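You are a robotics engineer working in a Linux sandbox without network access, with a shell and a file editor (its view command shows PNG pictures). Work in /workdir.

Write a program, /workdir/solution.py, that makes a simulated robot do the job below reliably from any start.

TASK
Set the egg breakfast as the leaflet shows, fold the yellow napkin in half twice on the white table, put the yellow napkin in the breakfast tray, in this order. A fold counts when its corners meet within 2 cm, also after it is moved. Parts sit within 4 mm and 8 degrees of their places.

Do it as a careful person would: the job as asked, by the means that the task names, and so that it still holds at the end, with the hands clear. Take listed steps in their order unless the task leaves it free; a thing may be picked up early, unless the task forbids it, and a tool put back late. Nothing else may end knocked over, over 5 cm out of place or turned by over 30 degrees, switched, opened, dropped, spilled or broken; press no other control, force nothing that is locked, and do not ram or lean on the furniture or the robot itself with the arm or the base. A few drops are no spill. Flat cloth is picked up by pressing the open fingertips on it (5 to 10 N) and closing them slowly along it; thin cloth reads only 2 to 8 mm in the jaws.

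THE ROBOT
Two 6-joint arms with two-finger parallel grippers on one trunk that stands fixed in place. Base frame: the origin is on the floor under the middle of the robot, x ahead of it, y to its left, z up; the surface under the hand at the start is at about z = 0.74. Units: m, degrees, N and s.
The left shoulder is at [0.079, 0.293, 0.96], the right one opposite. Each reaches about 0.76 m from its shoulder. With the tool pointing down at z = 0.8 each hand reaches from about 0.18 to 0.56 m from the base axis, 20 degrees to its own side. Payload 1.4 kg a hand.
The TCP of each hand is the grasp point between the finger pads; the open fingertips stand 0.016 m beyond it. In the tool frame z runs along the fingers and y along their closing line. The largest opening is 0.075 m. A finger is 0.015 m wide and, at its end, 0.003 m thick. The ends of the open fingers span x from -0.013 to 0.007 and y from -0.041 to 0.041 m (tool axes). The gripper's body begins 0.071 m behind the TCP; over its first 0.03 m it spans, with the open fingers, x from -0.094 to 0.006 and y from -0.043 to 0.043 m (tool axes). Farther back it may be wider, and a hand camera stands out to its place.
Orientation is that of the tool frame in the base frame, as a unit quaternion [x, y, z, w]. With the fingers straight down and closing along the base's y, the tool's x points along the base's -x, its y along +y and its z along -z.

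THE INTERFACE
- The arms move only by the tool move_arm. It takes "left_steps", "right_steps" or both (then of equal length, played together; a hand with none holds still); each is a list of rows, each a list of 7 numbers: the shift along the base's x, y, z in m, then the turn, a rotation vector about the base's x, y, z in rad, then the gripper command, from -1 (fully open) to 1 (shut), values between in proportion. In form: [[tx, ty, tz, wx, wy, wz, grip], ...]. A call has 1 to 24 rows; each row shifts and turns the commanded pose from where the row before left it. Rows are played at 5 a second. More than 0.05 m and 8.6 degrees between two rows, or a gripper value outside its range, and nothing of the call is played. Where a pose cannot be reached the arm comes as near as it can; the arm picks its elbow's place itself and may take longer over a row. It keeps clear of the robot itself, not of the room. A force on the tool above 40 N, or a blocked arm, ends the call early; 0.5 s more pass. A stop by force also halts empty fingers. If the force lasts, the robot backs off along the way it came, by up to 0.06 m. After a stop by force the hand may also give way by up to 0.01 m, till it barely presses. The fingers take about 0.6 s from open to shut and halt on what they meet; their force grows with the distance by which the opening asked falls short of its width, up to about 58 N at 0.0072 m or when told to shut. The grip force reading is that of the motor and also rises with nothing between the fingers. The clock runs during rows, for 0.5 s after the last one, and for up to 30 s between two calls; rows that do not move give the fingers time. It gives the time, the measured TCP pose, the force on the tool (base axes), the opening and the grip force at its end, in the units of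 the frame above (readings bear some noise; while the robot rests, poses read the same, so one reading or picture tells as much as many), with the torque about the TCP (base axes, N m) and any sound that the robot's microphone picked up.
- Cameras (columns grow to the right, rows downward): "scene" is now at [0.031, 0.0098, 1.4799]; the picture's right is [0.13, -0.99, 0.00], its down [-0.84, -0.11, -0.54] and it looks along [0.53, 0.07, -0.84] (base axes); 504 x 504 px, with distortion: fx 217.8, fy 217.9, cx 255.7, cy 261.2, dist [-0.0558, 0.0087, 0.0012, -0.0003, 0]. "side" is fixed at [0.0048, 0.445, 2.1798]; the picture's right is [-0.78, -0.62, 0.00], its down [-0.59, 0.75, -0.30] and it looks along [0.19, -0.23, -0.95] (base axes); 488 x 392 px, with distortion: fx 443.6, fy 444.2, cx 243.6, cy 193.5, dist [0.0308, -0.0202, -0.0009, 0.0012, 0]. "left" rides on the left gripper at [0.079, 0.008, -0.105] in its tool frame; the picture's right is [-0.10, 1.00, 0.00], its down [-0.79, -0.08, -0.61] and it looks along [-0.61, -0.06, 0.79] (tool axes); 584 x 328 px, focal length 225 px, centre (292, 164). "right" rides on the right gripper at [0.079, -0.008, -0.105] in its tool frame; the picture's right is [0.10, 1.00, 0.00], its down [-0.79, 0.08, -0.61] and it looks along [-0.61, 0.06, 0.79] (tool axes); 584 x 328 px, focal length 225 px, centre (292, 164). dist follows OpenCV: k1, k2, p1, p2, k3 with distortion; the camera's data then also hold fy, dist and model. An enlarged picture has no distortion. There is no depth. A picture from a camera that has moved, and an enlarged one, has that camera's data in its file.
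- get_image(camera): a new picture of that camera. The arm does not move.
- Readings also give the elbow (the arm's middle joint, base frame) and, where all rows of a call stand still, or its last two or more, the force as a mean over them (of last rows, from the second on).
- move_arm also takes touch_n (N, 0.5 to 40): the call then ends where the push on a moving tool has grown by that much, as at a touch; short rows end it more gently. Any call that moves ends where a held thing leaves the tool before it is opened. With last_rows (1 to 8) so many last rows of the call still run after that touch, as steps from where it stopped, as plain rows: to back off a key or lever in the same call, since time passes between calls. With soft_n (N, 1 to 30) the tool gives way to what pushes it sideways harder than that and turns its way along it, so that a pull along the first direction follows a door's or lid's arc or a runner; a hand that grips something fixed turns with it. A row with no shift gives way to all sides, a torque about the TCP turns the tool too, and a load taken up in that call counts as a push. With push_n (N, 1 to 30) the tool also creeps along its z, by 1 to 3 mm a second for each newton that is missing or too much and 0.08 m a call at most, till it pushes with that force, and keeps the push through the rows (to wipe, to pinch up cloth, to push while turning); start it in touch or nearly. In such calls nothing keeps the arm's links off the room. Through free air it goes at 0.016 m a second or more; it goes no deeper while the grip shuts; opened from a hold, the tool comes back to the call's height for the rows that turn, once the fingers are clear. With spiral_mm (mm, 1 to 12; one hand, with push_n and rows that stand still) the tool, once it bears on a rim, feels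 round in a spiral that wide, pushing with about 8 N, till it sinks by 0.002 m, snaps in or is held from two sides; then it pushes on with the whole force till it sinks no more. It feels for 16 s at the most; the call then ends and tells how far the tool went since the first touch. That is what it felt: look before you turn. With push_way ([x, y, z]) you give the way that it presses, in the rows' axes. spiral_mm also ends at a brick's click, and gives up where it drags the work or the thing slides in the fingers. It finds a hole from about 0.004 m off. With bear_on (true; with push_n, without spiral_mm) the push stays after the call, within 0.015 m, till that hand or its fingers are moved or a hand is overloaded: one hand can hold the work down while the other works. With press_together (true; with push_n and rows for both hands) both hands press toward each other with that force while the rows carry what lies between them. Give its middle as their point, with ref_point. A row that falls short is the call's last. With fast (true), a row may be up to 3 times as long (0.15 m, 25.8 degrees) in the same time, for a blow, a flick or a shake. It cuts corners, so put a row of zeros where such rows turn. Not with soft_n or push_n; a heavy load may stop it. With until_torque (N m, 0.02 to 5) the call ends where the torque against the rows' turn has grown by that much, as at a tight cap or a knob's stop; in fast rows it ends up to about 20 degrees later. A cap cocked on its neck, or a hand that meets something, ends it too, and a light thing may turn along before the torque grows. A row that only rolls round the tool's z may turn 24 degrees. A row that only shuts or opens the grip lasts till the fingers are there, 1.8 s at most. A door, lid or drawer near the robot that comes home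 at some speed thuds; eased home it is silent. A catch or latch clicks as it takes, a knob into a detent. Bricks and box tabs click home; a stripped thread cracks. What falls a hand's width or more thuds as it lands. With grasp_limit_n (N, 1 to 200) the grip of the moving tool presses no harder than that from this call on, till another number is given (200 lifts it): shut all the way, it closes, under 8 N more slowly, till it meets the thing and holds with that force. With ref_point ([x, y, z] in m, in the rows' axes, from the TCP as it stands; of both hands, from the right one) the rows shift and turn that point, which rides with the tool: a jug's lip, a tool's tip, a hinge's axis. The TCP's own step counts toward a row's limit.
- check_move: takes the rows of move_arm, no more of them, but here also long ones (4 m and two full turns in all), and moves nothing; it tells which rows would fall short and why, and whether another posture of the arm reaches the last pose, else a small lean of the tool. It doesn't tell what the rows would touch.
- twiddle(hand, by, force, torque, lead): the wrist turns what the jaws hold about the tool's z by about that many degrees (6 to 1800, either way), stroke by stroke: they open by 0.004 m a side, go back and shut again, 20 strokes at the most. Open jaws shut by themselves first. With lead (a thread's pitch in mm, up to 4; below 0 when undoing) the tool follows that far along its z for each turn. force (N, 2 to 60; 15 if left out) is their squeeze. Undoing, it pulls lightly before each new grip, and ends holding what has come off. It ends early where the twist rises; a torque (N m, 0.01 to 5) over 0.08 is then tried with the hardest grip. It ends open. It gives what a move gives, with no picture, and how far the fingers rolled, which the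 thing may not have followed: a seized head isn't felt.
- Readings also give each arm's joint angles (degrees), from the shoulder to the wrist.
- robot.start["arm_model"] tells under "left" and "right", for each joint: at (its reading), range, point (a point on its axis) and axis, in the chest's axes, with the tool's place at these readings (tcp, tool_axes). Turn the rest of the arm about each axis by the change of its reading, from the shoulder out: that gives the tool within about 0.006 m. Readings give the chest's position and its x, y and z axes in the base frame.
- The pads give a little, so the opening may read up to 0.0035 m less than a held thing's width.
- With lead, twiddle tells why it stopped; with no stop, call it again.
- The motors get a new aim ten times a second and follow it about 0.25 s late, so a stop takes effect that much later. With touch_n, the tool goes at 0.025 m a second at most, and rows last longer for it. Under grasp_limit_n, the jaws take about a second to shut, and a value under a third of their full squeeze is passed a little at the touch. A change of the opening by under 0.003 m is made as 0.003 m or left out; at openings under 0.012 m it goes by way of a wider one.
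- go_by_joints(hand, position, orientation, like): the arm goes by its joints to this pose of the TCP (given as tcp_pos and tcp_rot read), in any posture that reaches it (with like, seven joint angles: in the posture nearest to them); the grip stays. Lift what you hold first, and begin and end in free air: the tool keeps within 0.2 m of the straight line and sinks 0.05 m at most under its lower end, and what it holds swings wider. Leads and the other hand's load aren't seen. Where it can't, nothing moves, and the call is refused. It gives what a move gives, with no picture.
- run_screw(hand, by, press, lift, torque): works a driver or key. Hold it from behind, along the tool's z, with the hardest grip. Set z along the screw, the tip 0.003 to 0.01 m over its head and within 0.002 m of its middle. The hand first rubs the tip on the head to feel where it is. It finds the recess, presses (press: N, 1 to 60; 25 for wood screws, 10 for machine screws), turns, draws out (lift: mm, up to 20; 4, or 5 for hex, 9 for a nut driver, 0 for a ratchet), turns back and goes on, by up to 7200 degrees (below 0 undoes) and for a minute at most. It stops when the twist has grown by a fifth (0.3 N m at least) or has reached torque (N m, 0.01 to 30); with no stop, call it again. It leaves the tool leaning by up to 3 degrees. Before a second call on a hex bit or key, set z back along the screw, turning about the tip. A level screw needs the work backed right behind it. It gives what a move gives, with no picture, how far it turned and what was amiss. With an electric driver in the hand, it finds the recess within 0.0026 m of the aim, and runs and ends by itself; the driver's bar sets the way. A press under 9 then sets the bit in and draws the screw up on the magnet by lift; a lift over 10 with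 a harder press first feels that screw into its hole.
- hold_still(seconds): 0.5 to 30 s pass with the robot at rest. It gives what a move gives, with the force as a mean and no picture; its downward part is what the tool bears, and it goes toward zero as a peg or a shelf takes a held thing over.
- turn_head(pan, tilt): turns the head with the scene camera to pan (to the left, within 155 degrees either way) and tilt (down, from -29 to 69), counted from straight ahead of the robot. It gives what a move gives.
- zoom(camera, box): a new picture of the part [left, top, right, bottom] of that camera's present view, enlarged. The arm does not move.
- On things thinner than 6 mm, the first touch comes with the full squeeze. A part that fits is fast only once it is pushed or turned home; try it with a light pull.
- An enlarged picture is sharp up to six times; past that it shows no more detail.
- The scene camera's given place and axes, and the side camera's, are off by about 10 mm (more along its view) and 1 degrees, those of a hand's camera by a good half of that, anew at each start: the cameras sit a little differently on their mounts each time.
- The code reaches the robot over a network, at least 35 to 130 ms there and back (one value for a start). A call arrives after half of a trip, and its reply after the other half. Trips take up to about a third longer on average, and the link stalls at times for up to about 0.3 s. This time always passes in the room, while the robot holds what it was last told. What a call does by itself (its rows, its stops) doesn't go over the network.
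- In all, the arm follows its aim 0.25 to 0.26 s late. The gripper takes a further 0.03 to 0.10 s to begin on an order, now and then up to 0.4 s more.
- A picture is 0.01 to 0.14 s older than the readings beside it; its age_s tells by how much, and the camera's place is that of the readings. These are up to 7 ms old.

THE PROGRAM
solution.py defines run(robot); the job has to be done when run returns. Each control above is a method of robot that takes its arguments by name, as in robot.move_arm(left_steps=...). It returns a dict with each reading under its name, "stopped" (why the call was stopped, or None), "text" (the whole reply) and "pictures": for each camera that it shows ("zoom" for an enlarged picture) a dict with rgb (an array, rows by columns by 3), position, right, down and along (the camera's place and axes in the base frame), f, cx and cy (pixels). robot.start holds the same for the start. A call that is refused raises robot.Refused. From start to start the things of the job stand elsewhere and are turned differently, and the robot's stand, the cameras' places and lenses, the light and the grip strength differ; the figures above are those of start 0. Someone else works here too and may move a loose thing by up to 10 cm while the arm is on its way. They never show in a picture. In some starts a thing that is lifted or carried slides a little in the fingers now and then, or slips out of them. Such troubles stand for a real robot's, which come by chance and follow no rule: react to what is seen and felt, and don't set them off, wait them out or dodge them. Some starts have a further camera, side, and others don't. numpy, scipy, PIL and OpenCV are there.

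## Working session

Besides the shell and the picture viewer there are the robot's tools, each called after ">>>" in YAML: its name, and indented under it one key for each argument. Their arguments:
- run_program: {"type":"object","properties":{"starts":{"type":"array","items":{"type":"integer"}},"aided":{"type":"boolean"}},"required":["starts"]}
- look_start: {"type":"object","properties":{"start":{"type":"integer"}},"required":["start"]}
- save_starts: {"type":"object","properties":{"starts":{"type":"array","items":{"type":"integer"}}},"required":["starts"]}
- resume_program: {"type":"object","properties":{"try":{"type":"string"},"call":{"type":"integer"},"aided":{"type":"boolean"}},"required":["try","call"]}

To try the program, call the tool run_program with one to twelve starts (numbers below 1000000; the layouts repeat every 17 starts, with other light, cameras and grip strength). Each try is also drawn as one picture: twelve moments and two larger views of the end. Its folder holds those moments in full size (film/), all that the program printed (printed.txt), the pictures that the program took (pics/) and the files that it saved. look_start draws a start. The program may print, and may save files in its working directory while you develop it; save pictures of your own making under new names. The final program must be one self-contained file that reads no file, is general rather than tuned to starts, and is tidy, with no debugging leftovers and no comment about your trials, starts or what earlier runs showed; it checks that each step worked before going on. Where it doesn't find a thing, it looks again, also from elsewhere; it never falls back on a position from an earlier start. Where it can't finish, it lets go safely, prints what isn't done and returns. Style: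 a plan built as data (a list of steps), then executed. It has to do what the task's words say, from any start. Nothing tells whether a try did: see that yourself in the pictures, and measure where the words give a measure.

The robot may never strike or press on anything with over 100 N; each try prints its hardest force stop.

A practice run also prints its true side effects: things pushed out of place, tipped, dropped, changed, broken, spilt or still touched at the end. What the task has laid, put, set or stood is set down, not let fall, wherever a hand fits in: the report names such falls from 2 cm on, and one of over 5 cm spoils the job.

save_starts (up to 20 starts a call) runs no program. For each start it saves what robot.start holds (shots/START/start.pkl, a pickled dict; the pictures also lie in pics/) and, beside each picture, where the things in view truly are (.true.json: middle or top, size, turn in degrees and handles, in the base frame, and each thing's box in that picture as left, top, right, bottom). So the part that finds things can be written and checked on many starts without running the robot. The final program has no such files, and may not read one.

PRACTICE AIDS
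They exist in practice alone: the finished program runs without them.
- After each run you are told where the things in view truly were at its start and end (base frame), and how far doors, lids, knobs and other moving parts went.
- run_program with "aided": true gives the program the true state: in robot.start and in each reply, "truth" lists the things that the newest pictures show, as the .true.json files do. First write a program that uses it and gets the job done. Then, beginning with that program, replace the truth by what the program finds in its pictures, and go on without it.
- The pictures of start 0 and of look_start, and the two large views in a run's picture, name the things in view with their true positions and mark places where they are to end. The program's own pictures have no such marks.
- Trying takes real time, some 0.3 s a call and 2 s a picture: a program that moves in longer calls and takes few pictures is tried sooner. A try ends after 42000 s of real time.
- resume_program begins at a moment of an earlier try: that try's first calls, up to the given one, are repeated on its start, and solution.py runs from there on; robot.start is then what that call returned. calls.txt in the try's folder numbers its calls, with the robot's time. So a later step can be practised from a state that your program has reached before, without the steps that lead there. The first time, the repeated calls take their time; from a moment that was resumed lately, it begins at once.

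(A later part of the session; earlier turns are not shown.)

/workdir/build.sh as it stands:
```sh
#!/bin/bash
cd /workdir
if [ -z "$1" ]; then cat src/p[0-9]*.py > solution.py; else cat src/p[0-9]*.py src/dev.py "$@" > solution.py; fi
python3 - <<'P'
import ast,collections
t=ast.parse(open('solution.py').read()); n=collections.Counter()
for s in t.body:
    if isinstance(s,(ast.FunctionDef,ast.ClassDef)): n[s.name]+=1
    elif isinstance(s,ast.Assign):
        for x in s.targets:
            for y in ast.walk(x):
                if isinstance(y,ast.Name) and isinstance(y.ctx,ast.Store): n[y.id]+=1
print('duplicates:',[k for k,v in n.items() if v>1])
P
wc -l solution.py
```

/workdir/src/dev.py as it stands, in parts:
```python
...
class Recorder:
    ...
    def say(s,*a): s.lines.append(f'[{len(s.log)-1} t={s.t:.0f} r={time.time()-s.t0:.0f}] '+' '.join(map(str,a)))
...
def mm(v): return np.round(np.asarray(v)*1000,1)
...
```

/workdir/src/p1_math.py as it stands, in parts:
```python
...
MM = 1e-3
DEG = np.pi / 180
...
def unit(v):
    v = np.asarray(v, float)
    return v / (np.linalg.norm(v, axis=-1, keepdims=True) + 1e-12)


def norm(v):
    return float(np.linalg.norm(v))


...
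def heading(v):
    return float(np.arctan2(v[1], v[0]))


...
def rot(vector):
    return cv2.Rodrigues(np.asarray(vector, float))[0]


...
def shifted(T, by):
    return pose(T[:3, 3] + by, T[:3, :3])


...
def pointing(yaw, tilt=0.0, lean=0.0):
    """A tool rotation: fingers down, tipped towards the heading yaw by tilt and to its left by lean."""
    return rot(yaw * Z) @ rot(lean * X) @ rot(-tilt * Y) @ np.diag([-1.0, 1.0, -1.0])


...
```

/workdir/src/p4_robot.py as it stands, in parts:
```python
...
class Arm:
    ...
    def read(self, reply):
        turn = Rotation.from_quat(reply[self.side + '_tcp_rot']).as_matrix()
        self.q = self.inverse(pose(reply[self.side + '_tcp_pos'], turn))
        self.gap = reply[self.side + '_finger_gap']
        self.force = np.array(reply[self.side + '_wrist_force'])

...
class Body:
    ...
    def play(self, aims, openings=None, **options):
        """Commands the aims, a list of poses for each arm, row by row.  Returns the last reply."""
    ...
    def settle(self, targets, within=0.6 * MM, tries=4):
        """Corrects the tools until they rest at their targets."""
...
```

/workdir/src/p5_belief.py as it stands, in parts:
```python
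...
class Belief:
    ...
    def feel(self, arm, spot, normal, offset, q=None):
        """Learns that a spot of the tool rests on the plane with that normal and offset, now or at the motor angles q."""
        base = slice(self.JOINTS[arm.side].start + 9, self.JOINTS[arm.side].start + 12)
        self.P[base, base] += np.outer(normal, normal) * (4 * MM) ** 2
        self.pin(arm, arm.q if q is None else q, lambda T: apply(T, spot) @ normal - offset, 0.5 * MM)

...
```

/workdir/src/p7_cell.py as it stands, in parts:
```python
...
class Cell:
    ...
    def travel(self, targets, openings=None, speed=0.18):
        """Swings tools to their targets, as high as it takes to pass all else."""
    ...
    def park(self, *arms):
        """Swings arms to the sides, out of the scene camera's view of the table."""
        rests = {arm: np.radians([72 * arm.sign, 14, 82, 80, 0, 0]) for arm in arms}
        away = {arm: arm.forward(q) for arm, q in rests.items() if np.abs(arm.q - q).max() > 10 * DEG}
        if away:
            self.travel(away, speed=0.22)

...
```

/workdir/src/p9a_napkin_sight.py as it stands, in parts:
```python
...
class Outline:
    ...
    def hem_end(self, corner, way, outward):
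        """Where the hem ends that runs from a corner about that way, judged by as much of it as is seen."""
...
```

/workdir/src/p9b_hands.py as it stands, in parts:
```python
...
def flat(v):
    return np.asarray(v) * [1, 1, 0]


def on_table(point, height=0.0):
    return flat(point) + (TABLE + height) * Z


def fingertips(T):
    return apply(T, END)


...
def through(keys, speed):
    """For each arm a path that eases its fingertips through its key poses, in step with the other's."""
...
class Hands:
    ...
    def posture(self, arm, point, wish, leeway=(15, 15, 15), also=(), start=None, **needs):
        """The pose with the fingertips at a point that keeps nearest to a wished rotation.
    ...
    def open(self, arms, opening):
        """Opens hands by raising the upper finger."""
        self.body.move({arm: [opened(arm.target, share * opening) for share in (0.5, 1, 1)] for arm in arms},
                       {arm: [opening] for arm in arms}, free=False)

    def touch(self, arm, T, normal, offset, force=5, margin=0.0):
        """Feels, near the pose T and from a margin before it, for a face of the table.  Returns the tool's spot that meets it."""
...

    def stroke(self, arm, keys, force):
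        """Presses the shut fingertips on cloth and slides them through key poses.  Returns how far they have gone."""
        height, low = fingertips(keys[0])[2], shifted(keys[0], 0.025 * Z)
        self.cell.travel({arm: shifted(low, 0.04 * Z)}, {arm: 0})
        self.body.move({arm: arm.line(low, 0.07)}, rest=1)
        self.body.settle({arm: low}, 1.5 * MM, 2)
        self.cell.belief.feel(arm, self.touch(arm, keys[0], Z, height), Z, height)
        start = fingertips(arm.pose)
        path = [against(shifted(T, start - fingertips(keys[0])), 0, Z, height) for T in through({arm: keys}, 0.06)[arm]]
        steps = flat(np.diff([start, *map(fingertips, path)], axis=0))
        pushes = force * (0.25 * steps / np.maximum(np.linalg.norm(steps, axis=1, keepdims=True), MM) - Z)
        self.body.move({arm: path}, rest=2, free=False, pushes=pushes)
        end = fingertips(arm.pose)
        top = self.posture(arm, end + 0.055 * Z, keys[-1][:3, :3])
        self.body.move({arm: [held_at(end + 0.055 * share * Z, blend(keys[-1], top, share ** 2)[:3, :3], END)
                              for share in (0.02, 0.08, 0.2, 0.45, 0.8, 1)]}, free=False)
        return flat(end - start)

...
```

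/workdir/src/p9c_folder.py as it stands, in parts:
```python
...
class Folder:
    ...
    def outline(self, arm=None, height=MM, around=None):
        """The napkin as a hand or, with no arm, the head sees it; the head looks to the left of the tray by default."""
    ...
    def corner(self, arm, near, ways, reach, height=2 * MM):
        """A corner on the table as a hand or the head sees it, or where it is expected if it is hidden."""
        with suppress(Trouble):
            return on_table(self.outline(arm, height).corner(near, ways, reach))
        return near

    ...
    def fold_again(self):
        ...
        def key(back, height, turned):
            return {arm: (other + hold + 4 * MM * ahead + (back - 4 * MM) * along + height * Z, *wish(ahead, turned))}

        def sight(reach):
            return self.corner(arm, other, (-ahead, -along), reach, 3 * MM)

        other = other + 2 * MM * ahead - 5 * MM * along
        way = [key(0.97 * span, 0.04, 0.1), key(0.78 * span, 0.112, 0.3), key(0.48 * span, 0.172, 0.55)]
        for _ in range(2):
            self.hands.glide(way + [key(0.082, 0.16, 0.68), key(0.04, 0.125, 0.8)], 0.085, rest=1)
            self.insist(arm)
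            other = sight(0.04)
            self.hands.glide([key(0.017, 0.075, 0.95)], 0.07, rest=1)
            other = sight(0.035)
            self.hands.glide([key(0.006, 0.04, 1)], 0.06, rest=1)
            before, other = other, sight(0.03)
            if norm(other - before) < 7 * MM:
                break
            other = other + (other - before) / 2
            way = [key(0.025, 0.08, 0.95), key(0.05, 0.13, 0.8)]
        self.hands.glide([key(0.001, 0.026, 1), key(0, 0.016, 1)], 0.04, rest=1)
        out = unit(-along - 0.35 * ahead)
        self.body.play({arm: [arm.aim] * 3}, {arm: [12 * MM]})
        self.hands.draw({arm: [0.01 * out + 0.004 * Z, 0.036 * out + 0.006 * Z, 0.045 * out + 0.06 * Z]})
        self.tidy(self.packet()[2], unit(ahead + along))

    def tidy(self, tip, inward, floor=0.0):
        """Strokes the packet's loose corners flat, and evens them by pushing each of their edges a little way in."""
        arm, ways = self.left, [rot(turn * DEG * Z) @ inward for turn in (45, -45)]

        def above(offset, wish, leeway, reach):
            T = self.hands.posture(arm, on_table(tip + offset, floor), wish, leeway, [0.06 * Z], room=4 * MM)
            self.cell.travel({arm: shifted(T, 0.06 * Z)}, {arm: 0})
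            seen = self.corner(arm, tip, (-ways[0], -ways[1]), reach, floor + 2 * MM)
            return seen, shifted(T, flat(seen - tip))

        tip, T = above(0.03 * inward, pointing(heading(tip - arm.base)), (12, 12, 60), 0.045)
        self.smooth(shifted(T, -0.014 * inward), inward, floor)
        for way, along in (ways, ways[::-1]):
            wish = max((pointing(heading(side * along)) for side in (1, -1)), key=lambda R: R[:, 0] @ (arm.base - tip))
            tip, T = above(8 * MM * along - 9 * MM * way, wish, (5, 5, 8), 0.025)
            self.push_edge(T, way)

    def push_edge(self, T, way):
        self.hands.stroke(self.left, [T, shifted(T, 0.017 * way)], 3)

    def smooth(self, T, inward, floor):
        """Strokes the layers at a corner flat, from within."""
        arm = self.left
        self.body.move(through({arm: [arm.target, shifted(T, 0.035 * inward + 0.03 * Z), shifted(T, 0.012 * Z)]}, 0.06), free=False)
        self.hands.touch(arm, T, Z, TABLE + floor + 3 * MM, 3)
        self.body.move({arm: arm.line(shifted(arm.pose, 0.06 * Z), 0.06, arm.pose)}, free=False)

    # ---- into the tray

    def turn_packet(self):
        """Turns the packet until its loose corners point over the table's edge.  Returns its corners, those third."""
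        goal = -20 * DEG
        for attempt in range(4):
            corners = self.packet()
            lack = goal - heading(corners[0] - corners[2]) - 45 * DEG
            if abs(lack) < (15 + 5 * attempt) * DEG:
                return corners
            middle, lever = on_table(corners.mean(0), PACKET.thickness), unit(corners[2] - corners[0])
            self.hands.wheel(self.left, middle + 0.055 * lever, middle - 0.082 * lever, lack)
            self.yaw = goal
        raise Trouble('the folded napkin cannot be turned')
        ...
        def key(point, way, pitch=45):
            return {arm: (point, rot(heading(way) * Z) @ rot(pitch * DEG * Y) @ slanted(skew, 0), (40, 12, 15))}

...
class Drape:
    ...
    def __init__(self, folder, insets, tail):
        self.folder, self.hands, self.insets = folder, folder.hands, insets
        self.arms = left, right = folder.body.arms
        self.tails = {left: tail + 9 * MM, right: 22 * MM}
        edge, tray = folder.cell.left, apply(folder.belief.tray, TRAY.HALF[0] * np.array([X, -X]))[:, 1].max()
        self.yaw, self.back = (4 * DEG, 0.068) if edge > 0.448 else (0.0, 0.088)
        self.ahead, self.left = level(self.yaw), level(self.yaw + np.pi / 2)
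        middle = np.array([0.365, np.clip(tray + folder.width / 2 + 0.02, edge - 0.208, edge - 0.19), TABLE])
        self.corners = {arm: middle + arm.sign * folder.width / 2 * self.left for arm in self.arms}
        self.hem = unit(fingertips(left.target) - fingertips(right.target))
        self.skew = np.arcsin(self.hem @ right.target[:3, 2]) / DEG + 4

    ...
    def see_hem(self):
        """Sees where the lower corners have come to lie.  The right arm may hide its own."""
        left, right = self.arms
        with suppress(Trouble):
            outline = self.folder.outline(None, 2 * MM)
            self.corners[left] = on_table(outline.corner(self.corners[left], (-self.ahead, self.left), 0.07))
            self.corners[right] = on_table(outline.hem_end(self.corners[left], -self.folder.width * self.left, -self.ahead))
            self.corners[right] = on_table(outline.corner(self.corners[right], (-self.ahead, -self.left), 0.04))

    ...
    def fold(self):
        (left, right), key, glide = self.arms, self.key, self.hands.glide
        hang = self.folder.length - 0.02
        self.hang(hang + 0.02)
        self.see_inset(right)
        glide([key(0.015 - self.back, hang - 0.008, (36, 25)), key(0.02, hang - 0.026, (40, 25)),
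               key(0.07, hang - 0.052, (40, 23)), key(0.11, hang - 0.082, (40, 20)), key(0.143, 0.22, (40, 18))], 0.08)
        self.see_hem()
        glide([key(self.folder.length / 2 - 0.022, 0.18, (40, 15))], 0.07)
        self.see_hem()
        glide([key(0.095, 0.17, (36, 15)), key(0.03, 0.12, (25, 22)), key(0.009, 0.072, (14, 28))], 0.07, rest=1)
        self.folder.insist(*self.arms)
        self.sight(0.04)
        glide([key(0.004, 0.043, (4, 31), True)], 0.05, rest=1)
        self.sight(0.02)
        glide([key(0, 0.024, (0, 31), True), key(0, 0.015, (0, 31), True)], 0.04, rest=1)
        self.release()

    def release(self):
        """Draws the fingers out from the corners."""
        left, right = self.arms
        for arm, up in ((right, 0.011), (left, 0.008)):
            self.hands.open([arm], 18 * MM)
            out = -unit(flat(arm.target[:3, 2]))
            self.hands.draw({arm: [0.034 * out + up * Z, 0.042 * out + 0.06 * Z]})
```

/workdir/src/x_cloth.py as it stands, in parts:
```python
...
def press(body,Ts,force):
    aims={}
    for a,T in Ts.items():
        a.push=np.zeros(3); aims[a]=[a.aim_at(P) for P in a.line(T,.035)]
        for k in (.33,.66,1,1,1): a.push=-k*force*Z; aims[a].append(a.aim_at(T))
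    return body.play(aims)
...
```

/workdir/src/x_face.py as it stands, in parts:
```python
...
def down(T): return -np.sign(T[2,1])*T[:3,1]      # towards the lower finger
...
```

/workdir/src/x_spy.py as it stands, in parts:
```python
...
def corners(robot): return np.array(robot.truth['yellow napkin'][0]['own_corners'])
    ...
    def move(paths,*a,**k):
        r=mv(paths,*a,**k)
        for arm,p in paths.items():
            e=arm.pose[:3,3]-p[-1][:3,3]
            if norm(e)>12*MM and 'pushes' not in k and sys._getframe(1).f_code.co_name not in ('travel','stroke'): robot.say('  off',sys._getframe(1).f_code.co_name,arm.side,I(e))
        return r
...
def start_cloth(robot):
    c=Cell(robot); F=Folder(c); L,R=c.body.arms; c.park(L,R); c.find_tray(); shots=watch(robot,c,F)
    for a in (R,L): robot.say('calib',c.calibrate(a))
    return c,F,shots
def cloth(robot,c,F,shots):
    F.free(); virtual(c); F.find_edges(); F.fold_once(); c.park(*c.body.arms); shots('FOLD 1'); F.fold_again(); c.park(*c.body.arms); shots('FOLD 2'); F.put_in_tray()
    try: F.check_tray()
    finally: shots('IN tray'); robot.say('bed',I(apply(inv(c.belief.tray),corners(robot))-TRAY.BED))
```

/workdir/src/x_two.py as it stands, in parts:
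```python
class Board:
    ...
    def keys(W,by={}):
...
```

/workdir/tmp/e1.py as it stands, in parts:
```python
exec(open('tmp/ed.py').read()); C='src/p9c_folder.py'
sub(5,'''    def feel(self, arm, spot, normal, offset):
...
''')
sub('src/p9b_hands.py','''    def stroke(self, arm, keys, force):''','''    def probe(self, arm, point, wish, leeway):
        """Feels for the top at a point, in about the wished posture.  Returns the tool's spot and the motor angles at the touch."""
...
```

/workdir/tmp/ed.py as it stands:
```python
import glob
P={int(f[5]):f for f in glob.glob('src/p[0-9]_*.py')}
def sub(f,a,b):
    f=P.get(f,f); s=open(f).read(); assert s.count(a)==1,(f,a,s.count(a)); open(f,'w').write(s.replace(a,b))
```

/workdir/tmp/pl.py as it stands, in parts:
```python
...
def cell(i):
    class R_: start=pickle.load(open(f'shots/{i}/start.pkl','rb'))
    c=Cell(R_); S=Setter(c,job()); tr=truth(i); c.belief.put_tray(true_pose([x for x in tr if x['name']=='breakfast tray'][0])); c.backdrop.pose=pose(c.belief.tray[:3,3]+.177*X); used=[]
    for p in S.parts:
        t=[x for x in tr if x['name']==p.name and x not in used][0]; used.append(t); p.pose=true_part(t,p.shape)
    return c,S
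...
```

```bash
cd /workdir; grep -n "def take" -A22 src/p9c_folder.py; cat src/x_spy.py; cat src/p9a*.py
```

```text
271:    def take(self, find, bite):
272-        """Takes the cloth with the left hand by the third of the corners that `find` gives.  Returns where they all lay then."""
273-        for _ in range(3):
274-            corners = on_table(find())
275-            with suppress(Trouble):
276-                corner = self.present(corners[2], unit(corners[2] - corners[3]), bite)
277-                if self.grip(corner, bite):
278-                    return corners + corner - corners[2]
279-        raise Trouble('the napkin cannot be gripped')
280-
281-    # ---- the first fold
282-
283-    def fold_once(self):
284-        """Hangs the napkin from its near corners, lays its free half out towards the robot, and brings the held half back on it."""
285-        corner, other = self.take(self.bring, SHEET)[2:]
286-        other = self.corner(None, other, (-X, -Y), 0.08)
287-        along, hold = unit(corner - other), flat(fingertips(self.left.pose) - corner)
288-        insets, tail = {self.left: -hold @ along}, hold @ np.cross(along, Z)
289-        self.raise_hem(other, insets[self.left])
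290-        insets[self.right] = self.straddle(other)
291-        Drape(self, insets, tail).fold()
292-
293-    def raise_hem(self, corner, inset):
import sys, itertools
VIEWS=[(0,10,0,.42),(35,10,-15,.38),(-30,25,10,.34)]
def corners(robot): return np.array(robot.truth['yellow napkin'][0]['own_corners'])
def I(v): return np.round(np.asarray(v)*1000).astype(int).tolist()
def offs(K):
    if max(norm(K[0]-K[i]) for i in (1,2,3))<.15: return f'{I(K[1:]-K[0])} max {max(I([norm(a-b) for a,b in itertools.combinations(K,2)]))}'
    return ' '.join(f'{i}-{j}:{I(K[i]-K[j])}' for i,j in ((3,0),(2,1)) if norm(K[i]-K[j])<.12)
def virtual(c):
    for (x,r),sh in zip(TRAY.RINGS,(CUP,SALT,PEPPER,CUP)):
        T=c.belief.tray@pose([x,TRAY.RING_Y,TRAY.FLOOR]); c.things.append(Thing(sh,T))
        if sh is CUP: c.things.append(Thing(BROWN_EGG,shifted(T,.019*Z)))
def watch(robot,c,F,hands=True):
    L,R=arms=c.body.arms; H=F.hands; robot.cloth=[]; look=c.belief.look; count={}
    if getattr(robot.__dict__.get('data'),'append',None) is None: robot.data=[]
    def keep(*k):
        p=look(*k)
        robot.data.append(dict(call=len(robot.log)-1,camera=p.pose,arms=[a.pose for a in arms],gaps=[a.gap for a in arms],K=corners(robot),x=c.belief.x.copy(),left=c.left)); return p
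    c.belief.look=keep
    def state(): return ' '.join(f'{a.side[0].upper()}{I(fingertips(a.pose)-TABLE*Z)}g{mm(a.gap)}' for a in arms if abs(a.pose[1,3])<.62 and a.pose[0,3]>.24)
    def shots(label,eyes=()):
        y=c.belief.tray[1,3]; c.belief.look(None,box(.2,.7,y+.08,y+.6) if 'tray' not in label or label[-1] in '01' else box(.25,.7,y-.2,y+.25)); K=corners(robot)
        robot.say('   ',label,I(K-TABLE*Z),offs(K),state())
        for a in eyes: c.belief.look(a)
    def caller(depth=2):
        f=sys._getframe(depth)
        while f.f_code.co_name in ('draw','h','drag','haul','<lambda>'): f=f.f_back
        n=f.f_code.co_name.replace('_',' '); count[n]=count.get(n,-1)+1; return f'{n} {count[n]}'
    def after(obj,name,fn):
        f=getattr(obj,name)
        def h(*a,**k):
            who=caller()  if name in ('glide','stroke') else None
            try: r=f(*a,**k)
            except Trouble as e: robot.say('TROUBLE',name,e); raise
            fn(who,r,*a,**k); return r
        setattr(obj,name,h)
    post=H.posture; whys=[]
    def posture(arm,point,wish,*a,**k):
        T=post(arm,point,wish,*a,**k); J=H.crowding(arm,T,**{n:v for n,v in k.items() if n in ('opening','others','room')})
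        whys.append(f"{arm.side[0]}{(rotvec(wish.T@T[:3,:3])/DEG).round().astype(int).tolist()}".replace(' ','')+(f'J{J:.0f}' if J>1.5 else '')); return T
    H.posture=posture
    def flush():
        odd=[w for w in whys if 'J' in w]; del whys[:]; return ' '.join(odd)
    def glided(who,r,keys,*a,**k):
        odd=flush()
        if odd: robot.say('      keys',odd)
        shots(who,list(keys[0]) if hands and k.get('rest') else ())
    after(H,'glide',glided)
    def stroked(who,r,arm,keys,*a): robot.say('stroke',I(fingertips(keys[0])[:2]),I((fingertips(keys[-1])-fingertips(keys[0]))[:2]),'did',I(r[:2]),flush()); shots(who)
    after(H,'stroke',stroked)
    feel=c.belief.feel
    def felt(arm,spot,n,o,q=None):
        at=lambda:fingertips(arm.true(arm.q if q is None else q,arm.errors)); p=at(); feel(arm,spot,n,o,q); robot.say('felt' if q is None else 'rehearsed',n,mm(at()-p))
    c.belief.feel=felt
    def near(P): K=corners(robot); return I((P-K[np.linalg.norm(K-P,axis=1).argmin()])[:2])
    after(F,'survey',lambda who,r,*a:robot.say('survey',I(np.linalg.norm(sides(r[1]),axis=1)),round(heading(sides(r[1])[1])/DEG),[near(P) for P in r[1]],'   seen',I(corners(robot)-TABLE*Z),offs(corners(robot))))
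    after(F,'corner',lambda who,r,arm,n,*a:robot.say('sight '+arm.side if arm else 'corner','HIDDEN' if r is n else '','moved',I((r-n)[:2]),'err',near(r)))
    after(F,'jutting',lambda who,r,n,*a:robot.say('jutting',I(r[0]),'over',I(r[1]-c.left),'moved',I((r-n)[:2]),'true',I(corners(robot)-[0,c.left,TABLE])))
    after(F,'grip',lambda who,r,P,*a:(robot.say('grip',r,'hold',I(P-fingertips(L.pose)),flush()),shots('gripped',[L])))
    after(F,'straddle',lambda who,r,*a:(robot.say('straddle',I(r),I((corners(robot)[3]-fingertips(R.pose))@R.pose[:3,:3]),flush()),shots('both',[R])))
    after(F,'find_edges',lambda who,r:robot.say('edges',I(c.near-robot.truth['white table'][0]['top'][0]+.35),I(c.left-robot.truth['white table'][0]['top'][1]-.708),flush()))
    for n in ('present','take','bring','free','turn_packet'): after(F,n,lambda *a:None)
    see=Drape.see0=getattr(Drape,'see0',Drape.see_inset)
    def see_inset(s,arm): see(s,arm); robot.say('insets',I(list(s.insets.values())),'tail',I(s.tails[L]),'skew',round(s.skew))
    Drape.see_inset=see_inset
    hem=Drape.hem0=getattr(Drape,'hem0',Drape.see_hem)
    def see_hem(s): hem(s); robot.say('hem err',*map(near,s.corners.values()))
    Drape.see_hem=see_hem
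    mv=c.body.move
    def move(paths,*a,**k):
        r=mv(paths,*a,**k)
        for arm,p in paths.items():
            e=arm.pose[:3,3]-p[-1][:3,3]
            if norm(e)>12*MM and 'pushes' not in k and sys._getframe(1).f_code.co_name not in ('travel','stroke'): robot.say('  off',sys._getframe(1).f_code.co_name,arm.side,I(e))
        return r
    c.body.move=move; return shots
def start_cloth(robot):
    c=Cell(robot); F=Folder(c); L,R=c.body.arms; c.park(L,R); c.find_tray(); shots=watch(robot,c,F)
    for a in (R,L): robot.say('calib',c.calibrate(a))
    return c,F,shots
def cloth(robot,c,F,shots):
    F.free(); virtual(c); F.find_edges(); F.fold_once(); c.park(*c.body.arms); shots('FOLD 1'); F.fold_again(); c.park(*c.body.arms); shots('FOLD 2'); F.put_in_tray()
    try: F.check_tray()
    finally: shots('IN tray'); robot.say('bed',I(apply(inv(c.belief.tray),corners(robot))-TRAY.BED))

# ---------------------------------------------------------------- seeing the napkin and the table's edges

class Outline:
    """The napkin's silhouette in a picture, laid on the level plane at some height over the table.

    Its points are `open` where nothing borders on them that might hide more of the napkin.
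    """

    def __init__(self, picture, white, height):
        mask = (is_yellow(picture.channels - white) & (picture.blocked == 0)).astype(np.uint8)
        mask = cv2.morphologyEx(mask, cv2.MORPH_OPEN, np.ones((2, 2)))
        mask = cv2.morphologyEx(mask, cv2.MORPH_CLOSE, np.ones((9, 9)))
        contours = cv2.findContours(mask, cv2.RETR_EXTERNAL, cv2.CHAIN_APPROX_NONE)[0]
        least = 150 + 0.05 * max(map(cv2.contourArea, contours), default=0)
        contours = [contour[:, 0] for contour in contours if cv2.contourArea(contour) > least]
        if not contours:
            raise Trouble('the napkin is not to be seen')
        self.picture, self.pixels = picture, np.vstack(contours) - 0.5
        self.points = picture.onto(self.pixels, TABLE + height)
        self.open = picture.shows(self.pixels[:, None] + 4 * np.array([[1, 0], [0, 1], [-1, 0], [0, -1]]), 0).all(1)

    def around(self, point, reach):
        return np.linalg.norm(self.points[:, :2] - point[:2], axis=1) < reach

    def outermost(self, among, way):
        """The point, among some, that lies farthest in a direction."""
        index = np.where(among, self.points @ way, -np.inf).argmax()
        if not (among & self.open)[index]:
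            raise Trouble("the napkin's hem is not to be seen")
        return self.points[index]

    def corner(self, near, ways, reach):
        """The corner that bounds all layers in two directions, within reach of where it is expected."""
        tip = self.outermost(self.around(near, reach), sum(ways))
        offsets = self.points[self.around(tip, 14 * MM)] - tip
        if (offsets @ sum(ways)).max() > 0:
            raise Trouble("the napkin's corner is not where it should be")
        return tip + sum((offsets @ way).max() * way for way in ways)

    def hem_end(self, corner, way, outward):
        """Where the hem ends that runs from a corner about that way, judged by as much of it as is seen."""
        points, along = [corner], unit(way)
        for share in np.arange(0.3, 1, 0.08):
            offsets = self.points - corner - share * way
            with suppress(Trouble):
                points.append(self.outermost((np.abs(offsets @ along) < 6 * MM) & (np.abs(offsets @ outward) < 0.06 * share + 0.01), outward))
        offsets = np.array(points[-5:]) - corner
        return corner + way + outward * (np.polyval(np.polyfit(offsets @ along, offsets @ outward, 1), norm(way)) if len(points) > 2 else 0)

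    def square(self, yaw=0.0):
        """The corners of a rectangular outline, anticlockwise from the one on the far right when facing about yaw."""
        (x, y), _, angle = cv2.minAreaRect(self.points[:, :2].astype(np.float32))
        yaw += wrap(4 * (angle * DEG - yaw)) / 4
        ways = [level(yaw + k * np.pi / 2) for k in range(-1, 4)]
        return np.array([self.corner(np.array([x, y]), pair, 1.0) for pair in zip(ways, ways[1:])])

    def in_tool(self, T, depth):
        """The outline in the frame of a tool at T, laid on the plane that lies so far along the fingers."""
        eye = apply(inv(T), self.picture.eye)
        rays = np.c_[(self.pixels - self.picture.centre) / self.picture.f, np.ones(len(self.pixels))]
        rays = rays @ (inv(T) @ self.picture.pose)[:3, :3].T
        return eye + rays * (depth - eye[2]) / rays[:, 2:]


def sides(corners):
    """The ways along a rectangle's near hem to the left and along its left hem away from the robot, at full length."""
    return (corners[1] + corners[2] - corners[0] - corners[3]) / 2, (corners[0] + corners[1] - corners[2] - corners[3]) / 2


def table_edge(picture, white, start, way, along):
    """How far along `way` the white table ends, looking from the line that runs `along` from a point on it."""
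    steps = np.arange(-0.02, 0.25, 0.5 * MM)
    points = lattice(start + np.linspace(0, 1, 80)[:, None] * along, steps[:, None] * way)
    pixels = picture.project(points).reshape(80, -1, 2)
    tint = cv2.GaussianBlur(sample(picture.channels, pixels) - white, (0, 0), 2)
    drop = (tint[:, :-8, 0] - tint[:, 8:, 0]) * picture.shows(pixels[:, 8:]) * (tint[:, :-8, 1] < 0.3) * (tint[:, 8:, 1] < 0.4)
    drop = np.clip(drop, -0.4, 0.4).mean(0)
    begin = np.argmax(drop >= min(0.12, drop.max()))
    return float(start @ way + steps[4 + begin + drop[begin:begin + 16].argmax()])
```

```bash
cd /workdir; cat src/p7_cell.py; cat tmp/k6.py tmp/k7.py tmp/sm.py
```

```text
# ---------------------------------------------------------------- the work cell

SAFE = TABLE + 0.14


class Thing:
    """A shape at a pose."""

    def __init__(self, shape, T):
        self.shape, self.pose = shape, T

    @property
    def middle(self):
        return apply(self.pose, self.shape.middle)

    @property
    def surface(self):
        return apply(self.pose, self.shape.surface)

    def distance(self, points):
        return self.shape.distance(apply(inv(self.pose), points))


class Cell:
    """The robot together with what it knows of itself and of the tray."""
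    VIEWS = [(0, 10, 0, 0.42), (35, 10, -15, 0.38), (-30, 25, 10, 0.34), (15, 18, 0, 0.33), (-15, 10, 5, 0.38), (0, 10, 0, 0.4)]

    def __init__(self, robot):
        self.body = Body(robot)
        self.belief = Belief(self.body)
        self.backdrop, self.whites = Thing(Backdrop(), None), {}
        self.things = [self.backdrop]
        self.near, self.left = 0.0, 1.0

    def clearance(self, arm, T, opening, without=(), touching=False, loaded=True, litter=0.0):
        """How far an arm with its tool at T stays from the tray, the things, and the table with `litter` that high on it.

        With `loaded`, what the hand holds counts too.  With `touching`, the fingers may touch the table and the tray's floor.
        """
        centres, radii = arm.spheres(T, opening)
        if arm.load and loaded:
            points = apply(T, arm.load.surface[::2])
            centres, radii = np.vstack([points, centres]), np.r_[np.zeros(len(points)), radii]
        wall, floor = TRAY.distances(apply(inv(self.belief.tray), centres))
        floor = np.minimum(floor, outside(centres, [self.near, -2, 0], [2, self.left, TABLE + litter]))
        if touching:
            floor[-2 * len(arm.FINGER):] = 1
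        gaps = [wall, floor] + [thing.distance(centres) for thing in self.things
                                if thing.pose is not None and thing not in without]
        return float((np.min(gaps, axis=0) - radii).min())

    def apart(self, poses, opening=OPEN):
        """How far the arms stay from each other; one with no pose given stays where it is."""
        (a, ra), (b, rb) = (arm.spheres(poses[arm] if arm in poses else arm.target, opening) for arm in self.body.arms)
        return float((np.linalg.norm(a[:, None] - b, axis=2) - ra[:, None] - rb).min())

    def travel(self, targets, openings=None, speed=0.18):
        """Swings tools to their targets, as high as it takes to pass all else."""
        paths = {}
        for arm, T in targets.items():
            if arm.margin(T) < 0:
                raise Trouble(f'the {arm.side} arm cannot reach there')

            def room(P):
                return min(self.clearance(arm, P, OPEN), arm.guard(P), self.apart({arm: P}))

            wanted = min(30 * MM, room(arm.target) - MM, room(T) - MM)
            options = [arm.sweep(T, speed, rise * DEG) for rise in (0, 6, 13, 22, 35)]
            paths[arm] = max(options, key=lambda path: min(wanted, *map(room, path)))
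        return self.body.move(paths, openings and {arm: [opening] for arm, opening in openings.items()}, rest=1)

    def park(self, *arms):
        """Swings arms to the sides, out of the scene camera's view of the table."""
        rests = {arm: np.radians([72 * arm.sign, 14, 82, 80, 0, 0]) for arm in arms}
        away = {arm: arm.forward(q) for arm, q in rests.items() if np.abs(arm.q - q).max() > 10 * DEG}
        if away:
            self.travel(away, speed=0.22)

    def find_tray(self):
        """Finds the tray anywhere on the table, with the head turned if need be."""
        belief = self.belief
        for pan in (None, 0, -25, 25):
            if pan is not None:
                self.body.turn_head(pan, 57)
            whole = belief.look(None, box(0.22, 0.72, -0.6, 0.45))
            self.whites['scene'], guess = whole.white(), tray_guess(whole)
            if guess is None:
                continue
            picture = self.tray_picture(guess)
            guess = Fit(TRAY, [picture], guess, spread(10 * MM, np.array([0.5, 0.5, 4]) * DEG), 12 * MM).pose
            both = [Fit(TRAY, [picture], guess @ pose(rotation=rot(turn * Z)), spread(2 * MM, DEG), 3 * MM)
                    for turn in (0, np.pi)]
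            belief.put_tray(max(both, key=lambda fit: fit.support).pose, 20 * MM)
            if belief.see_tray(None, [picture], 8 * MM, search=True, least=0.5):
                self.backdrop.pose = pose(belief.tray[:3, 3] + (TRAY.HALF[1] + 5 * MM) * X)
                return
        raise Trouble('the breakfast tray is not to be seen')

    def tray_picture(self, T):
        return self.belief.look(None, apply(T, box(-0.145, 0.145, -0.2, 0.2, 0, 0.02)))

    def tray_view(self, arm, turn, tilt, lean, distance):
        """A reachable pose, clear of the table, from which the hand's camera has the tray in view."""
        centre = self.belief.tray[:3, 3]
        outward = unit((centre - arm.base) * [1, 1, 0])
        R = pointing(heading(outward) + turn * DEG, tilt * DEG, lean * DEG)
        position = centre - R @ (arm.mount[:3, 3] + distance * unit([-0.35, 0, 1]))
        position[2] = max(position[2], SAFE)
        for back in np.arange(0, 0.4, 0.02):
            T = pose(position - back * outward, R)
            if arm.margin(T) > 4 * DEG:
                return T
        return None

    def calibrate(self, arm):
        """Learns the errors of an arm and of its camera from three good views of the tray."""
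        belief, good = self.belief, 0
        for view in self.VIEWS:
            T = self.tray_view(arm, *view)
            if T is None or good == 3:
                continue
            self.travel({arm: T})
            picture = belief.look(arm)
            self.whites.setdefault(arm.side, picture.white())
            belief.see_fingers(arm, picture)
            if not good and belief.see_tray(arm, [picture], 40 * MM, search=True, least=0.5):
                picture.pose = belief.camera(arm, belief.x)
            good += belief.see_tray(arm, [picture], 15 * MM, search=True, least=0.5) is not None
        self.park(arm)
        if not good:
            raise Trouble(f"the {arm.side} hand's camera cannot make out the tray")
        return good
import re,glob,json,sys,numpy as np,itertools
f=lambda v:','.join(str(int(round(x))) for x in v)
for d in sorted(glob.glob(f'runs/{sys.argv[1]}_start*')):
    s=d.split('start')[1]
    if sys.argv[2:] and s not in sys.argv[2:]: continue
    out=[];prev=None
    for l in open(d+'/log.txt').read().split('\n'):
        m=re.search(r'\] +(FOLD 1|untidy|smoothed|push edge \d+|pinned|patted|FOLD 2|gripped|IN tray) (\[\[.*?\]\])',l)
        if m:
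            K=np.array(json.loads(m.group(2))); n=m.group(1)
            if n=='FOLD 1': out.append('F1 '+f(K[3]-K[0])+' '+f(K[2]-K[1])); continue
            if np.ptp(K,axis=0).max()>150: continue
            mx=max(np.linalg.norm(a-b) for a,b in itertools.combinations(K,2))
            out.append(('\n   ' if n=='untidy' else '')+f"{n[:2]} {mx:.0f}[{f(np.ptp(K,axis=0))}]"+(f" mv{f((K-prev).mean(0)[:2])}" if n[:2] in('pu','pi','sm') else '')); prev=K
    print(s,' | '.join(out))
import re,glob,json,sys,numpy as np,itertools
f=lambda v:','.join(str(int(round(x))) for x in v)
for d in sorted(glob.glob(f'runs/{sys.argv[1]}_start*')):
    s=d.split('start')[1]
    if sys.argv[2:] and s not in sys.argv[2:]: continue
    prev=None;info='';sq=None
    for l in open(d+'/log.txt').read().split('\n'):
        m=re.search(r'sight left (.*)',l)
        if m: info=m.group(1).replace(' ','').replace('moved','m').replace('err',' e')
        m=re.search(r'\] stroke (.*)',l)
        if m: info+=' '+m.group(1).replace(', ',',')
        m=re.search(r'pinned gap (.*)',l)
        if m: info+=' gap'+m.group(1)
        m=re.search(r'\] +(smoothed|push edge \d+|pinned|squeezed) (\[\[.*?\]\]).*L(\[.*?\])g',l)
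        if m:
            K=np.array(json.loads(m.group(2))); n=m.group(1); H=np.array(json.loads(m.group(3)))
            if n=='squeezed': sq=H; continue
            if n!='smoothed':
                c=prev.mean(0)*[1,1,0]
                print(s,n[:2],'K',' '.join(f(k-c) for k in prev),'| mv',' '.join(f(k) for k in K-prev),'| H',f((sq if n=='pinned' else H)-c),'|',info)
            prev=K
# compact summary of a cloth run
import sys,re,glob,json
import numpy as np
run=sys.argv[1]
for d in sorted(glob.glob(f'runs/{run}_start*')):
    L=[re.sub(r'^\[\d+ t=\d+ r=\d+\] *','',l) for l in open(d+'/log.txt')]
    def K(lab,n=-1):
        h=[l for l in L if re.match(lab+r' \[\[',l)]
        return np.array(json.loads(re.search(r'\[\[.*?\]\]',h[n]).group())) if h else None
    def rel(lab,n=-1):
        k=K(lab,n)
        if k is None: return '-'
        return ' '.join(','.join(map(str,k[i]-k[0])) for i in (1,2,3))+' =%d'%max(np.linalg.norm(a-b) for a in k for b in k)
    def pr(lab):
        k=K(lab)
        return '-' if k is None else ','.join(map(str,k[3]-k[0]))+' '+','.join(map(str,k[2]-k[1]))
    g=lambda p:[l.strip() for l in L if re.match(p,l)]
    st=g('straddle'); rh=K('raise hem 0'); b=K('both'); f0=K('fold 0')
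    print(d[-3:],g('variant')[0][8:],'| K3z',rh[3,2] if rh is not None else '', 'str',re.sub(r' ','',st[0][11:26]) if st else '','hem',(int(f0[0,0]),int(f0[1,0])) if f0 is not None else '','| rel',pr('release 1'),'F1',pr('FOLD 1'))
    print('    pre',rel(r'fold again \d'),'| F2',rel('FOLD 2'),'| grip',rel('gripped'),'| tray',rel('IN tray'), *g('ENDED'))
```

```bash
cd /workdir; rm -rf tmp/src_bak_ctx22; cp -r src tmp/src_bak_ctx22; cat > tmp/edit1.py <<'EOF'
exec(open('tmp/ed.py').read())
C='src/p9c_folder.py'; B='src/p9b_hands.py'
sub(C,"key(0.095, 0.17, (36, 15)), key(0.03, 0.12, (25, 22)), key(0.009, 0.072, (14, 28))","key(0.102, 0.168, (36, 15)), key(0.037, 0.117, (25, 22)), key(0.012, 0.07, (14, 28))")
sub(C,"key(0.082, 0.16, 0.68), key(0.04, 0.125, 0.8)","key(0.085, 0.158, 0.68), key(0.046, 0.123, 0.8)")
sub(C,"key(0.017, 0.075, 0.95)","key(0.02, 0.074, 0.95)")
sub(C,"""            self.corners[right] = on_table(outline.hem_end(self.corners[left], -self.folder.width * self.left, -self.ahead))
""","""            way = (self.corners[right] - self.corners[left]) @ self.left * self.left
            self.corners[right] = on_table(outline.hem_end(self.corners[left], way, -self.ahead))
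""")
sub(C,"np.clip(tray + folder.width / 2 + 0.02, edge - 0.208, edge - 0.19)","np.clip(tray + folder.width / 2 + 0.04, edge - 0.195, edge - 0.178)")
sub(C,"[0.034 * out + up * Z, 0.042 * out + 0.06 * Z]","[0.034 * out + up * Z, 0.048 * out + 2 * up * Z, 0.052 * out + 0.06 * Z]")
sub(C,"[0.01 * out + 0.004 * Z, 0.036 * out + 0.006 * Z, 0.045 * out + 0.06 * Z]","[0.01 * out + 0.004 * Z, 0.046 * out + 0.008 * Z, 0.052 * out + 0.06 * Z]")
s=open(C).read(); a=s.index("    def tidy("); b=s.index("    # ---- into the tray")
s=s[:a]+'''    def tidy(self, tip, inward, floor=0.0):
        """Strokes the packet's loose corners flat, gathers them edge by edge, and pats them down."""
        arm, other = sorted(self.body.arms, key=lambda arm: norm(arm.base - tip))
        ways, opening = [rot(turn * DEG * Z) @ inward for turn in (45, -45)], 46 * MM

        def above(offset, wish, leeway, opening=0.0, reach=0.025):
            T = self.hands.posture(arm, on_table(tip + offset, floor), wish, leeway, [0.06 * Z], opening=opening, room=4 * MM)
            self.cell.travel({arm: shifted(T, 0.06 * Z)}, {arm: opening})
            seen = self.corner(arm, tip, (-ways[0], -ways[1]), reach, floor + 2 * MM)
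            return seen, shifted(T, flat(seen - tip))

        self.cell.park(other)
        upright = pointing(heading(tip - arm.base))
        tip, T = above(0.03 * inward, upright, (12, 12, 60), reach=0.045)
        self.smooth(arm, shifted(T, -0.014 * inward + 3 * MM * Z), inward)
        for (way, along), inset in ((ways, 17 * MM), (ways, 6 * MM), (ways[::-1], 6 * MM)):
            line = unit(way + 0.17 * along)
            wish = max((pointing(heading(side * np.cross(Z, line))) for side in (1, -1)), key=lambda R: R[:, 0] @ (arm.base - tip))
            tip, T = above(inset * along - 5 * MM * way + opening / 2 * line, rot(3 * DEG * np.cross(line, Z)) @ wish, (3, 8, 8), opening)
            self.gather(arm, T)
        tip, T = above(8 * MM * inward, upright, (12, 12, 60))
        self.pat(arm, shifted(T, 3 * MM * Z))

    def smooth(self, arm, T, inward):
        """Strokes the layers at a corner flat, from within."""
        self.body.move(through({arm: [arm.target, shifted(T, 0.035 * inward + 0.03 * Z), shifted(T, 0.012 * Z)]}, 0.06), free=False)
        self.hands.touch(arm, T, Z, fingertips(T)[2], 3)
        self.hands.rise(arm)

    def gather(self, arm, T):
        """Slides the layers with one fingertip against the other, which stands beside their edge."""
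        self.hands.press(arm, T, 6)
        self.body.play({arm: [arm.aim] * 6}, {arm: arm.opening - np.array([4, 9, 14, 19]) * MM})
        self.hands.rise(arm)

    def pat(self, arm, T):
        self.hands.press(arm, T, 3)
        self.hands.rise(arm)

'''+s[b:]
open(C,'w').write(s)
sub(B,'''        height, low = fingertips(keys[0])[2], shifted(keys[0], 0.025 * Z)
        self.cell.travel({arm: shifted(low, 0.04 * Z)}, {arm: 0})
        self.body.move({arm: arm.line(low, 0.07)}, rest=1)
        self.body.settle({arm: low}, 1.5 * MM, 2)
        self.cell.belief.feel(arm, self.touch(arm, keys[0], Z, height), Z, height)
''','''        height = fingertips(keys[0])[2]
        self.cell.travel({arm: shifted(keys[0], 0.065 * Z)}, {arm: 0})
        self.cell.belief.feel(arm, self.press(arm, keys[0], 5), Z, height)
''')
sub(B,'''    def stroke(self''','''    def press(self, arm, T, force):
        """Lowers the fingertips from above a pose until they press on what lies there.  Returns the tool's spot that does."""
        low = shifted(T, 0.025 * Z)
        self.body.move({arm: arm.line(low, 0.07)}, rest=1)
        self.body.settle({arm: low}, 1.5 * MM, 2)
        return self.touch(arm, T, Z, fingertips(T)[2], force)

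    def rise(self, arm):
        self.body.move({arm: arm.line(shifted(arm.pose, 0.06 * Z), 0.06, arm.pose)}, free=False)

    def stroke(self''')
EOF
python3 tmp/edit1.py
cat > src/e26.py <<'EOF'
@recorded
def run(robot):
    c,F,shots=start_cloth(robot); smooth,gather,pat=F.smooth,F.gather,F.pat
    def sm(*a): shots('untidy'); smooth(*a); shots('smoothed')
    def ga(arm,T):
        rise=F.hands.rise
        def r(arm): robot.say('pinned gap',mm(arm.gap),'tilt',np.round(T[2,:2]/DEG)); shots('squeezed'); rise(arm)
        F.hands.rise=r; gather(arm,T); F.hands.rise=rise; shots('pinned')
    def pa(*a): pat(*a); shots('patted')
    F.smooth,F.gather,F.pat=sm,ga,pa
    cloth(robot,c,F,shots)
EOF
cat tmp/fakec.py | head -60; time python3 tmp/fakec.py src/e26.py 0 10 13 14 2>&1| grep -E "==|J[0-9]|TROUBLE|ENDED|Error|tilt|line"
```

```text
# dry run of the cloth code: ideal kinematics, a rigid napkin
import sys,os,re
src=open('tmp/fakep.py').read().replace("src/x_parts.py').read());","src/x_parts.py').read()); exec(open('src/x_spy.py').read());")
exec(src[:src.index('for i in map(int')])
WIDTH[0]=.002
def find_tray(s):
    s.belief.put_tray(true_pose(s.body.robot.truth['breakfast tray'][0])); s.backdrop.pose=pose(s.belief.tray[:3,3]+.177*X); s.whites['scene']=np.zeros(3)
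Cell.find_tray=find_tray; Cell.calibrate=lambda *a:3
def setK(s,K): s.body.robot.truth['yellow napkin'][0]['own_corners']=np.array(K).tolist()
class O: picture=None
Folder.survey=lambda s,h=0,yaw=0:(s.cell.park(*s.body.arms),(O,s.Q.copy()))[1]
Folder.corner=lambda s,arm,near,*a:s.Q[3] if near[2]<1 and norm(s.Q[3]-near)<.05 and sys._getframe(2).f_code.co_name in('fold_once','straddle') else near
jut=Folder.jutting
def jutting(s,near,along,bite):
    try: jut(s,near,along,bite)
    except Trouble as e:
        if 'seen' not in str(e): raise
    return s.Q[2].copy()
def outline(*a): raise Trouble('not seen')
Folder.jutting=jutting; Folder.outline=outline; Folder.check_tray=lambda s:None
def table_edge(p,w,start,way,along): top=ROBOT[0].truth['white table'][0]['top']; return top[1]+.708 if way[1] else .35-top[0]
ROBOT=[0]; init=Folder.__init__
def __init__(s,c): init(s,c); s.Q=on_table(corners(c.body.robot)); s.hands.F=s; ROBOT[0]=c.body.robot
Folder.__init__=__init__
Hands.touch=lambda s,arm,T,n,o,*a:(s.body.move({arm:arm.line(against(T,arm.opening,n,o))}),leading(arm.pose,arm.opening,n))[1]
Belief.feel=lambda *a:None
st=Hands.stroke
def stroke(s,arm,keys,force):
    opening=len(keys)==7 and norm(s.F.Q[1]-s.F.Q[2])<.3; r=st(s,arm,keys,force); Q=s.F.Q; P=np.array([fingertips(T) for T in through({arm:keys},.03)[arm]]); p=fingertips(keys[0])
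    w=swerve(complex_of(p-Q.mean(0)),complex_of(P.T))*(norm(Q[1]-Q[2])>.3)+(sum(rotvec(b@inv(a))[2] for a,b in zip(keys,keys[1:])) if opening else 0)
    s.F.Q=(Q-p)@rot(w*Z).T+P[-1]; setK(s,s.F.Q); return r
Hands.stroke=stroke
rel=Drape.release
def release(s):
    rel(s); a,b=(s.corners[k] for k in s.arms); s.folder.Q=np.array([b+.175*s.ahead,a+.175*s.ahead,a,b])
Drape.release=release
pk=Folder.packet
def packet(s):
    Q=s.Q
    if norm(Q[2]-Q[3])>.3: s.Q=np.array([(Q[0]+Q[1])/2,(Q[2]+Q[3])/2,Q[3],Q[0]])
    return pk(s)
Folder.packet=packet
Thing0=Thing
for i in map(int,sys.argv[2:]):
    t=time.time(); f=Fake(i); os.chdir('tmp'); run(f); os.chdir('..'); L=open('tmp/log.txt').read().split('\n')
    print('==',i,round(time.time()-t),'s'); print('\n'.join(l[:200] for l in L if not re.search(r'\]     [a-zA-Z]|survey|corner|calib|sight|felt',l) or os.environ.get('ALL')))
== 0 27 s
[130 t=205 r=22] pinned gap 27.0 tilt [-0.  3.]
[137 t=212 r=22] pinned gap 27.0 tilt [-0.  3.]
[144 t=221 r=22] pinned gap 27.0 tilt [-0.  3.]
[199 t=312 r=26] pinned gap 27.0 tilt [-0.  3.]
[206 t=319 r=26] pinned gap 27.0 tilt [-0.  3.]
[213 t=330 r=27] pinned gap 27.0 tilt [ 0. -3.]
== 10 19 s
[108 t=165 r=13] pinned gap 27.0 tilt [-0.  3.]
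[115 t=172 r=13] pinned gap 27.0 tilt [-0.  3.]
[123 t=184 r=13] pinned gap 27.0 tilt [ 0. -3.]
[182 t=286 r=19] pinned gap 27.0 tilt [ 0. -3.]
[189 t=293 r=19] pinned gap 27.0 tilt [ 0. -3.]
[196 t=302 r=19] pinned gap 27.0 tilt [-0. -3.]
== 13 21 s
[120 t=185 r=16] pinned gap 27.0 tilt [-0.  3.]
[127 t=191 r=16] pinned gap 27.0 tilt [-0.  3.]
[134 t=201 r=16] pinned gap 27.0 tilt [-0.  3.]
[192 t=300 r=20] pinned gap 27.0 tilt [ 0. -3.]
[199 t=306 r=20] pinned gap 27.0 tilt [ 0. -3.]
[206 t=316 r=20] pinned gap 27.0 tilt [-0. -3.]
== 14 22 s
[113 t=175 r=14] pinned gap 27.0 tilt [-0.  3.]
[120 t=182 r=15] pinned gap 27.0 tilt [-0.  3.]
[127 t=191 r=15] pinned gap 27.0 tilt [-0.  3.]
[183 t=281 r=19] pinned gap 27.0 tilt [-2.  4.]
[190 t=288 r=20] pinned gap 27.0 tilt [-1.  3.]
[198 t=300 r=21] pinned gap 27.0 tilt [-4. -3.]
real	1m29.521s
user	1m28.467s
sys	0m0.941s
```

```bash
cd /workdir; grep -n "def gather" src/p9c_folder.py; ls src/e26.py; (python3 tmp/fakec.py src/e26.py 1 2 3 4 5 6 2>&1| grep -E "==|J[0-9]|TROUBLE|ENDED|Error|line" > tmp/d1.txt &) ; python3 tmp/fakec.py src/e26.py 7 8 9 11 15 16 2>&1| grep -E "==|J[0-9]|TROUBLE|ENDED|Error|line"; sleep 5; cat tmp/d1.txt
```

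```text
394:    def gather(self, arm, T):
src/e26.py
== 7 20 s
== 8 28 s
== 9 12 s
== 11 15 s
== 15 22 s
== 16 13 s
== 1 28 s
== 2 23 s
== 3 14 s
== 4 17 s
== 5 20 s
== 6 13 s
```

```bash
cd /workdir; ./build.sh src/x_spy.py src/e26.py; python3 -c "import ast;ast.parse(open('solution.py').read())"; wc -l solution.py
```

```text
duplicates: []
2774 solution.py
2774 solution.py
```

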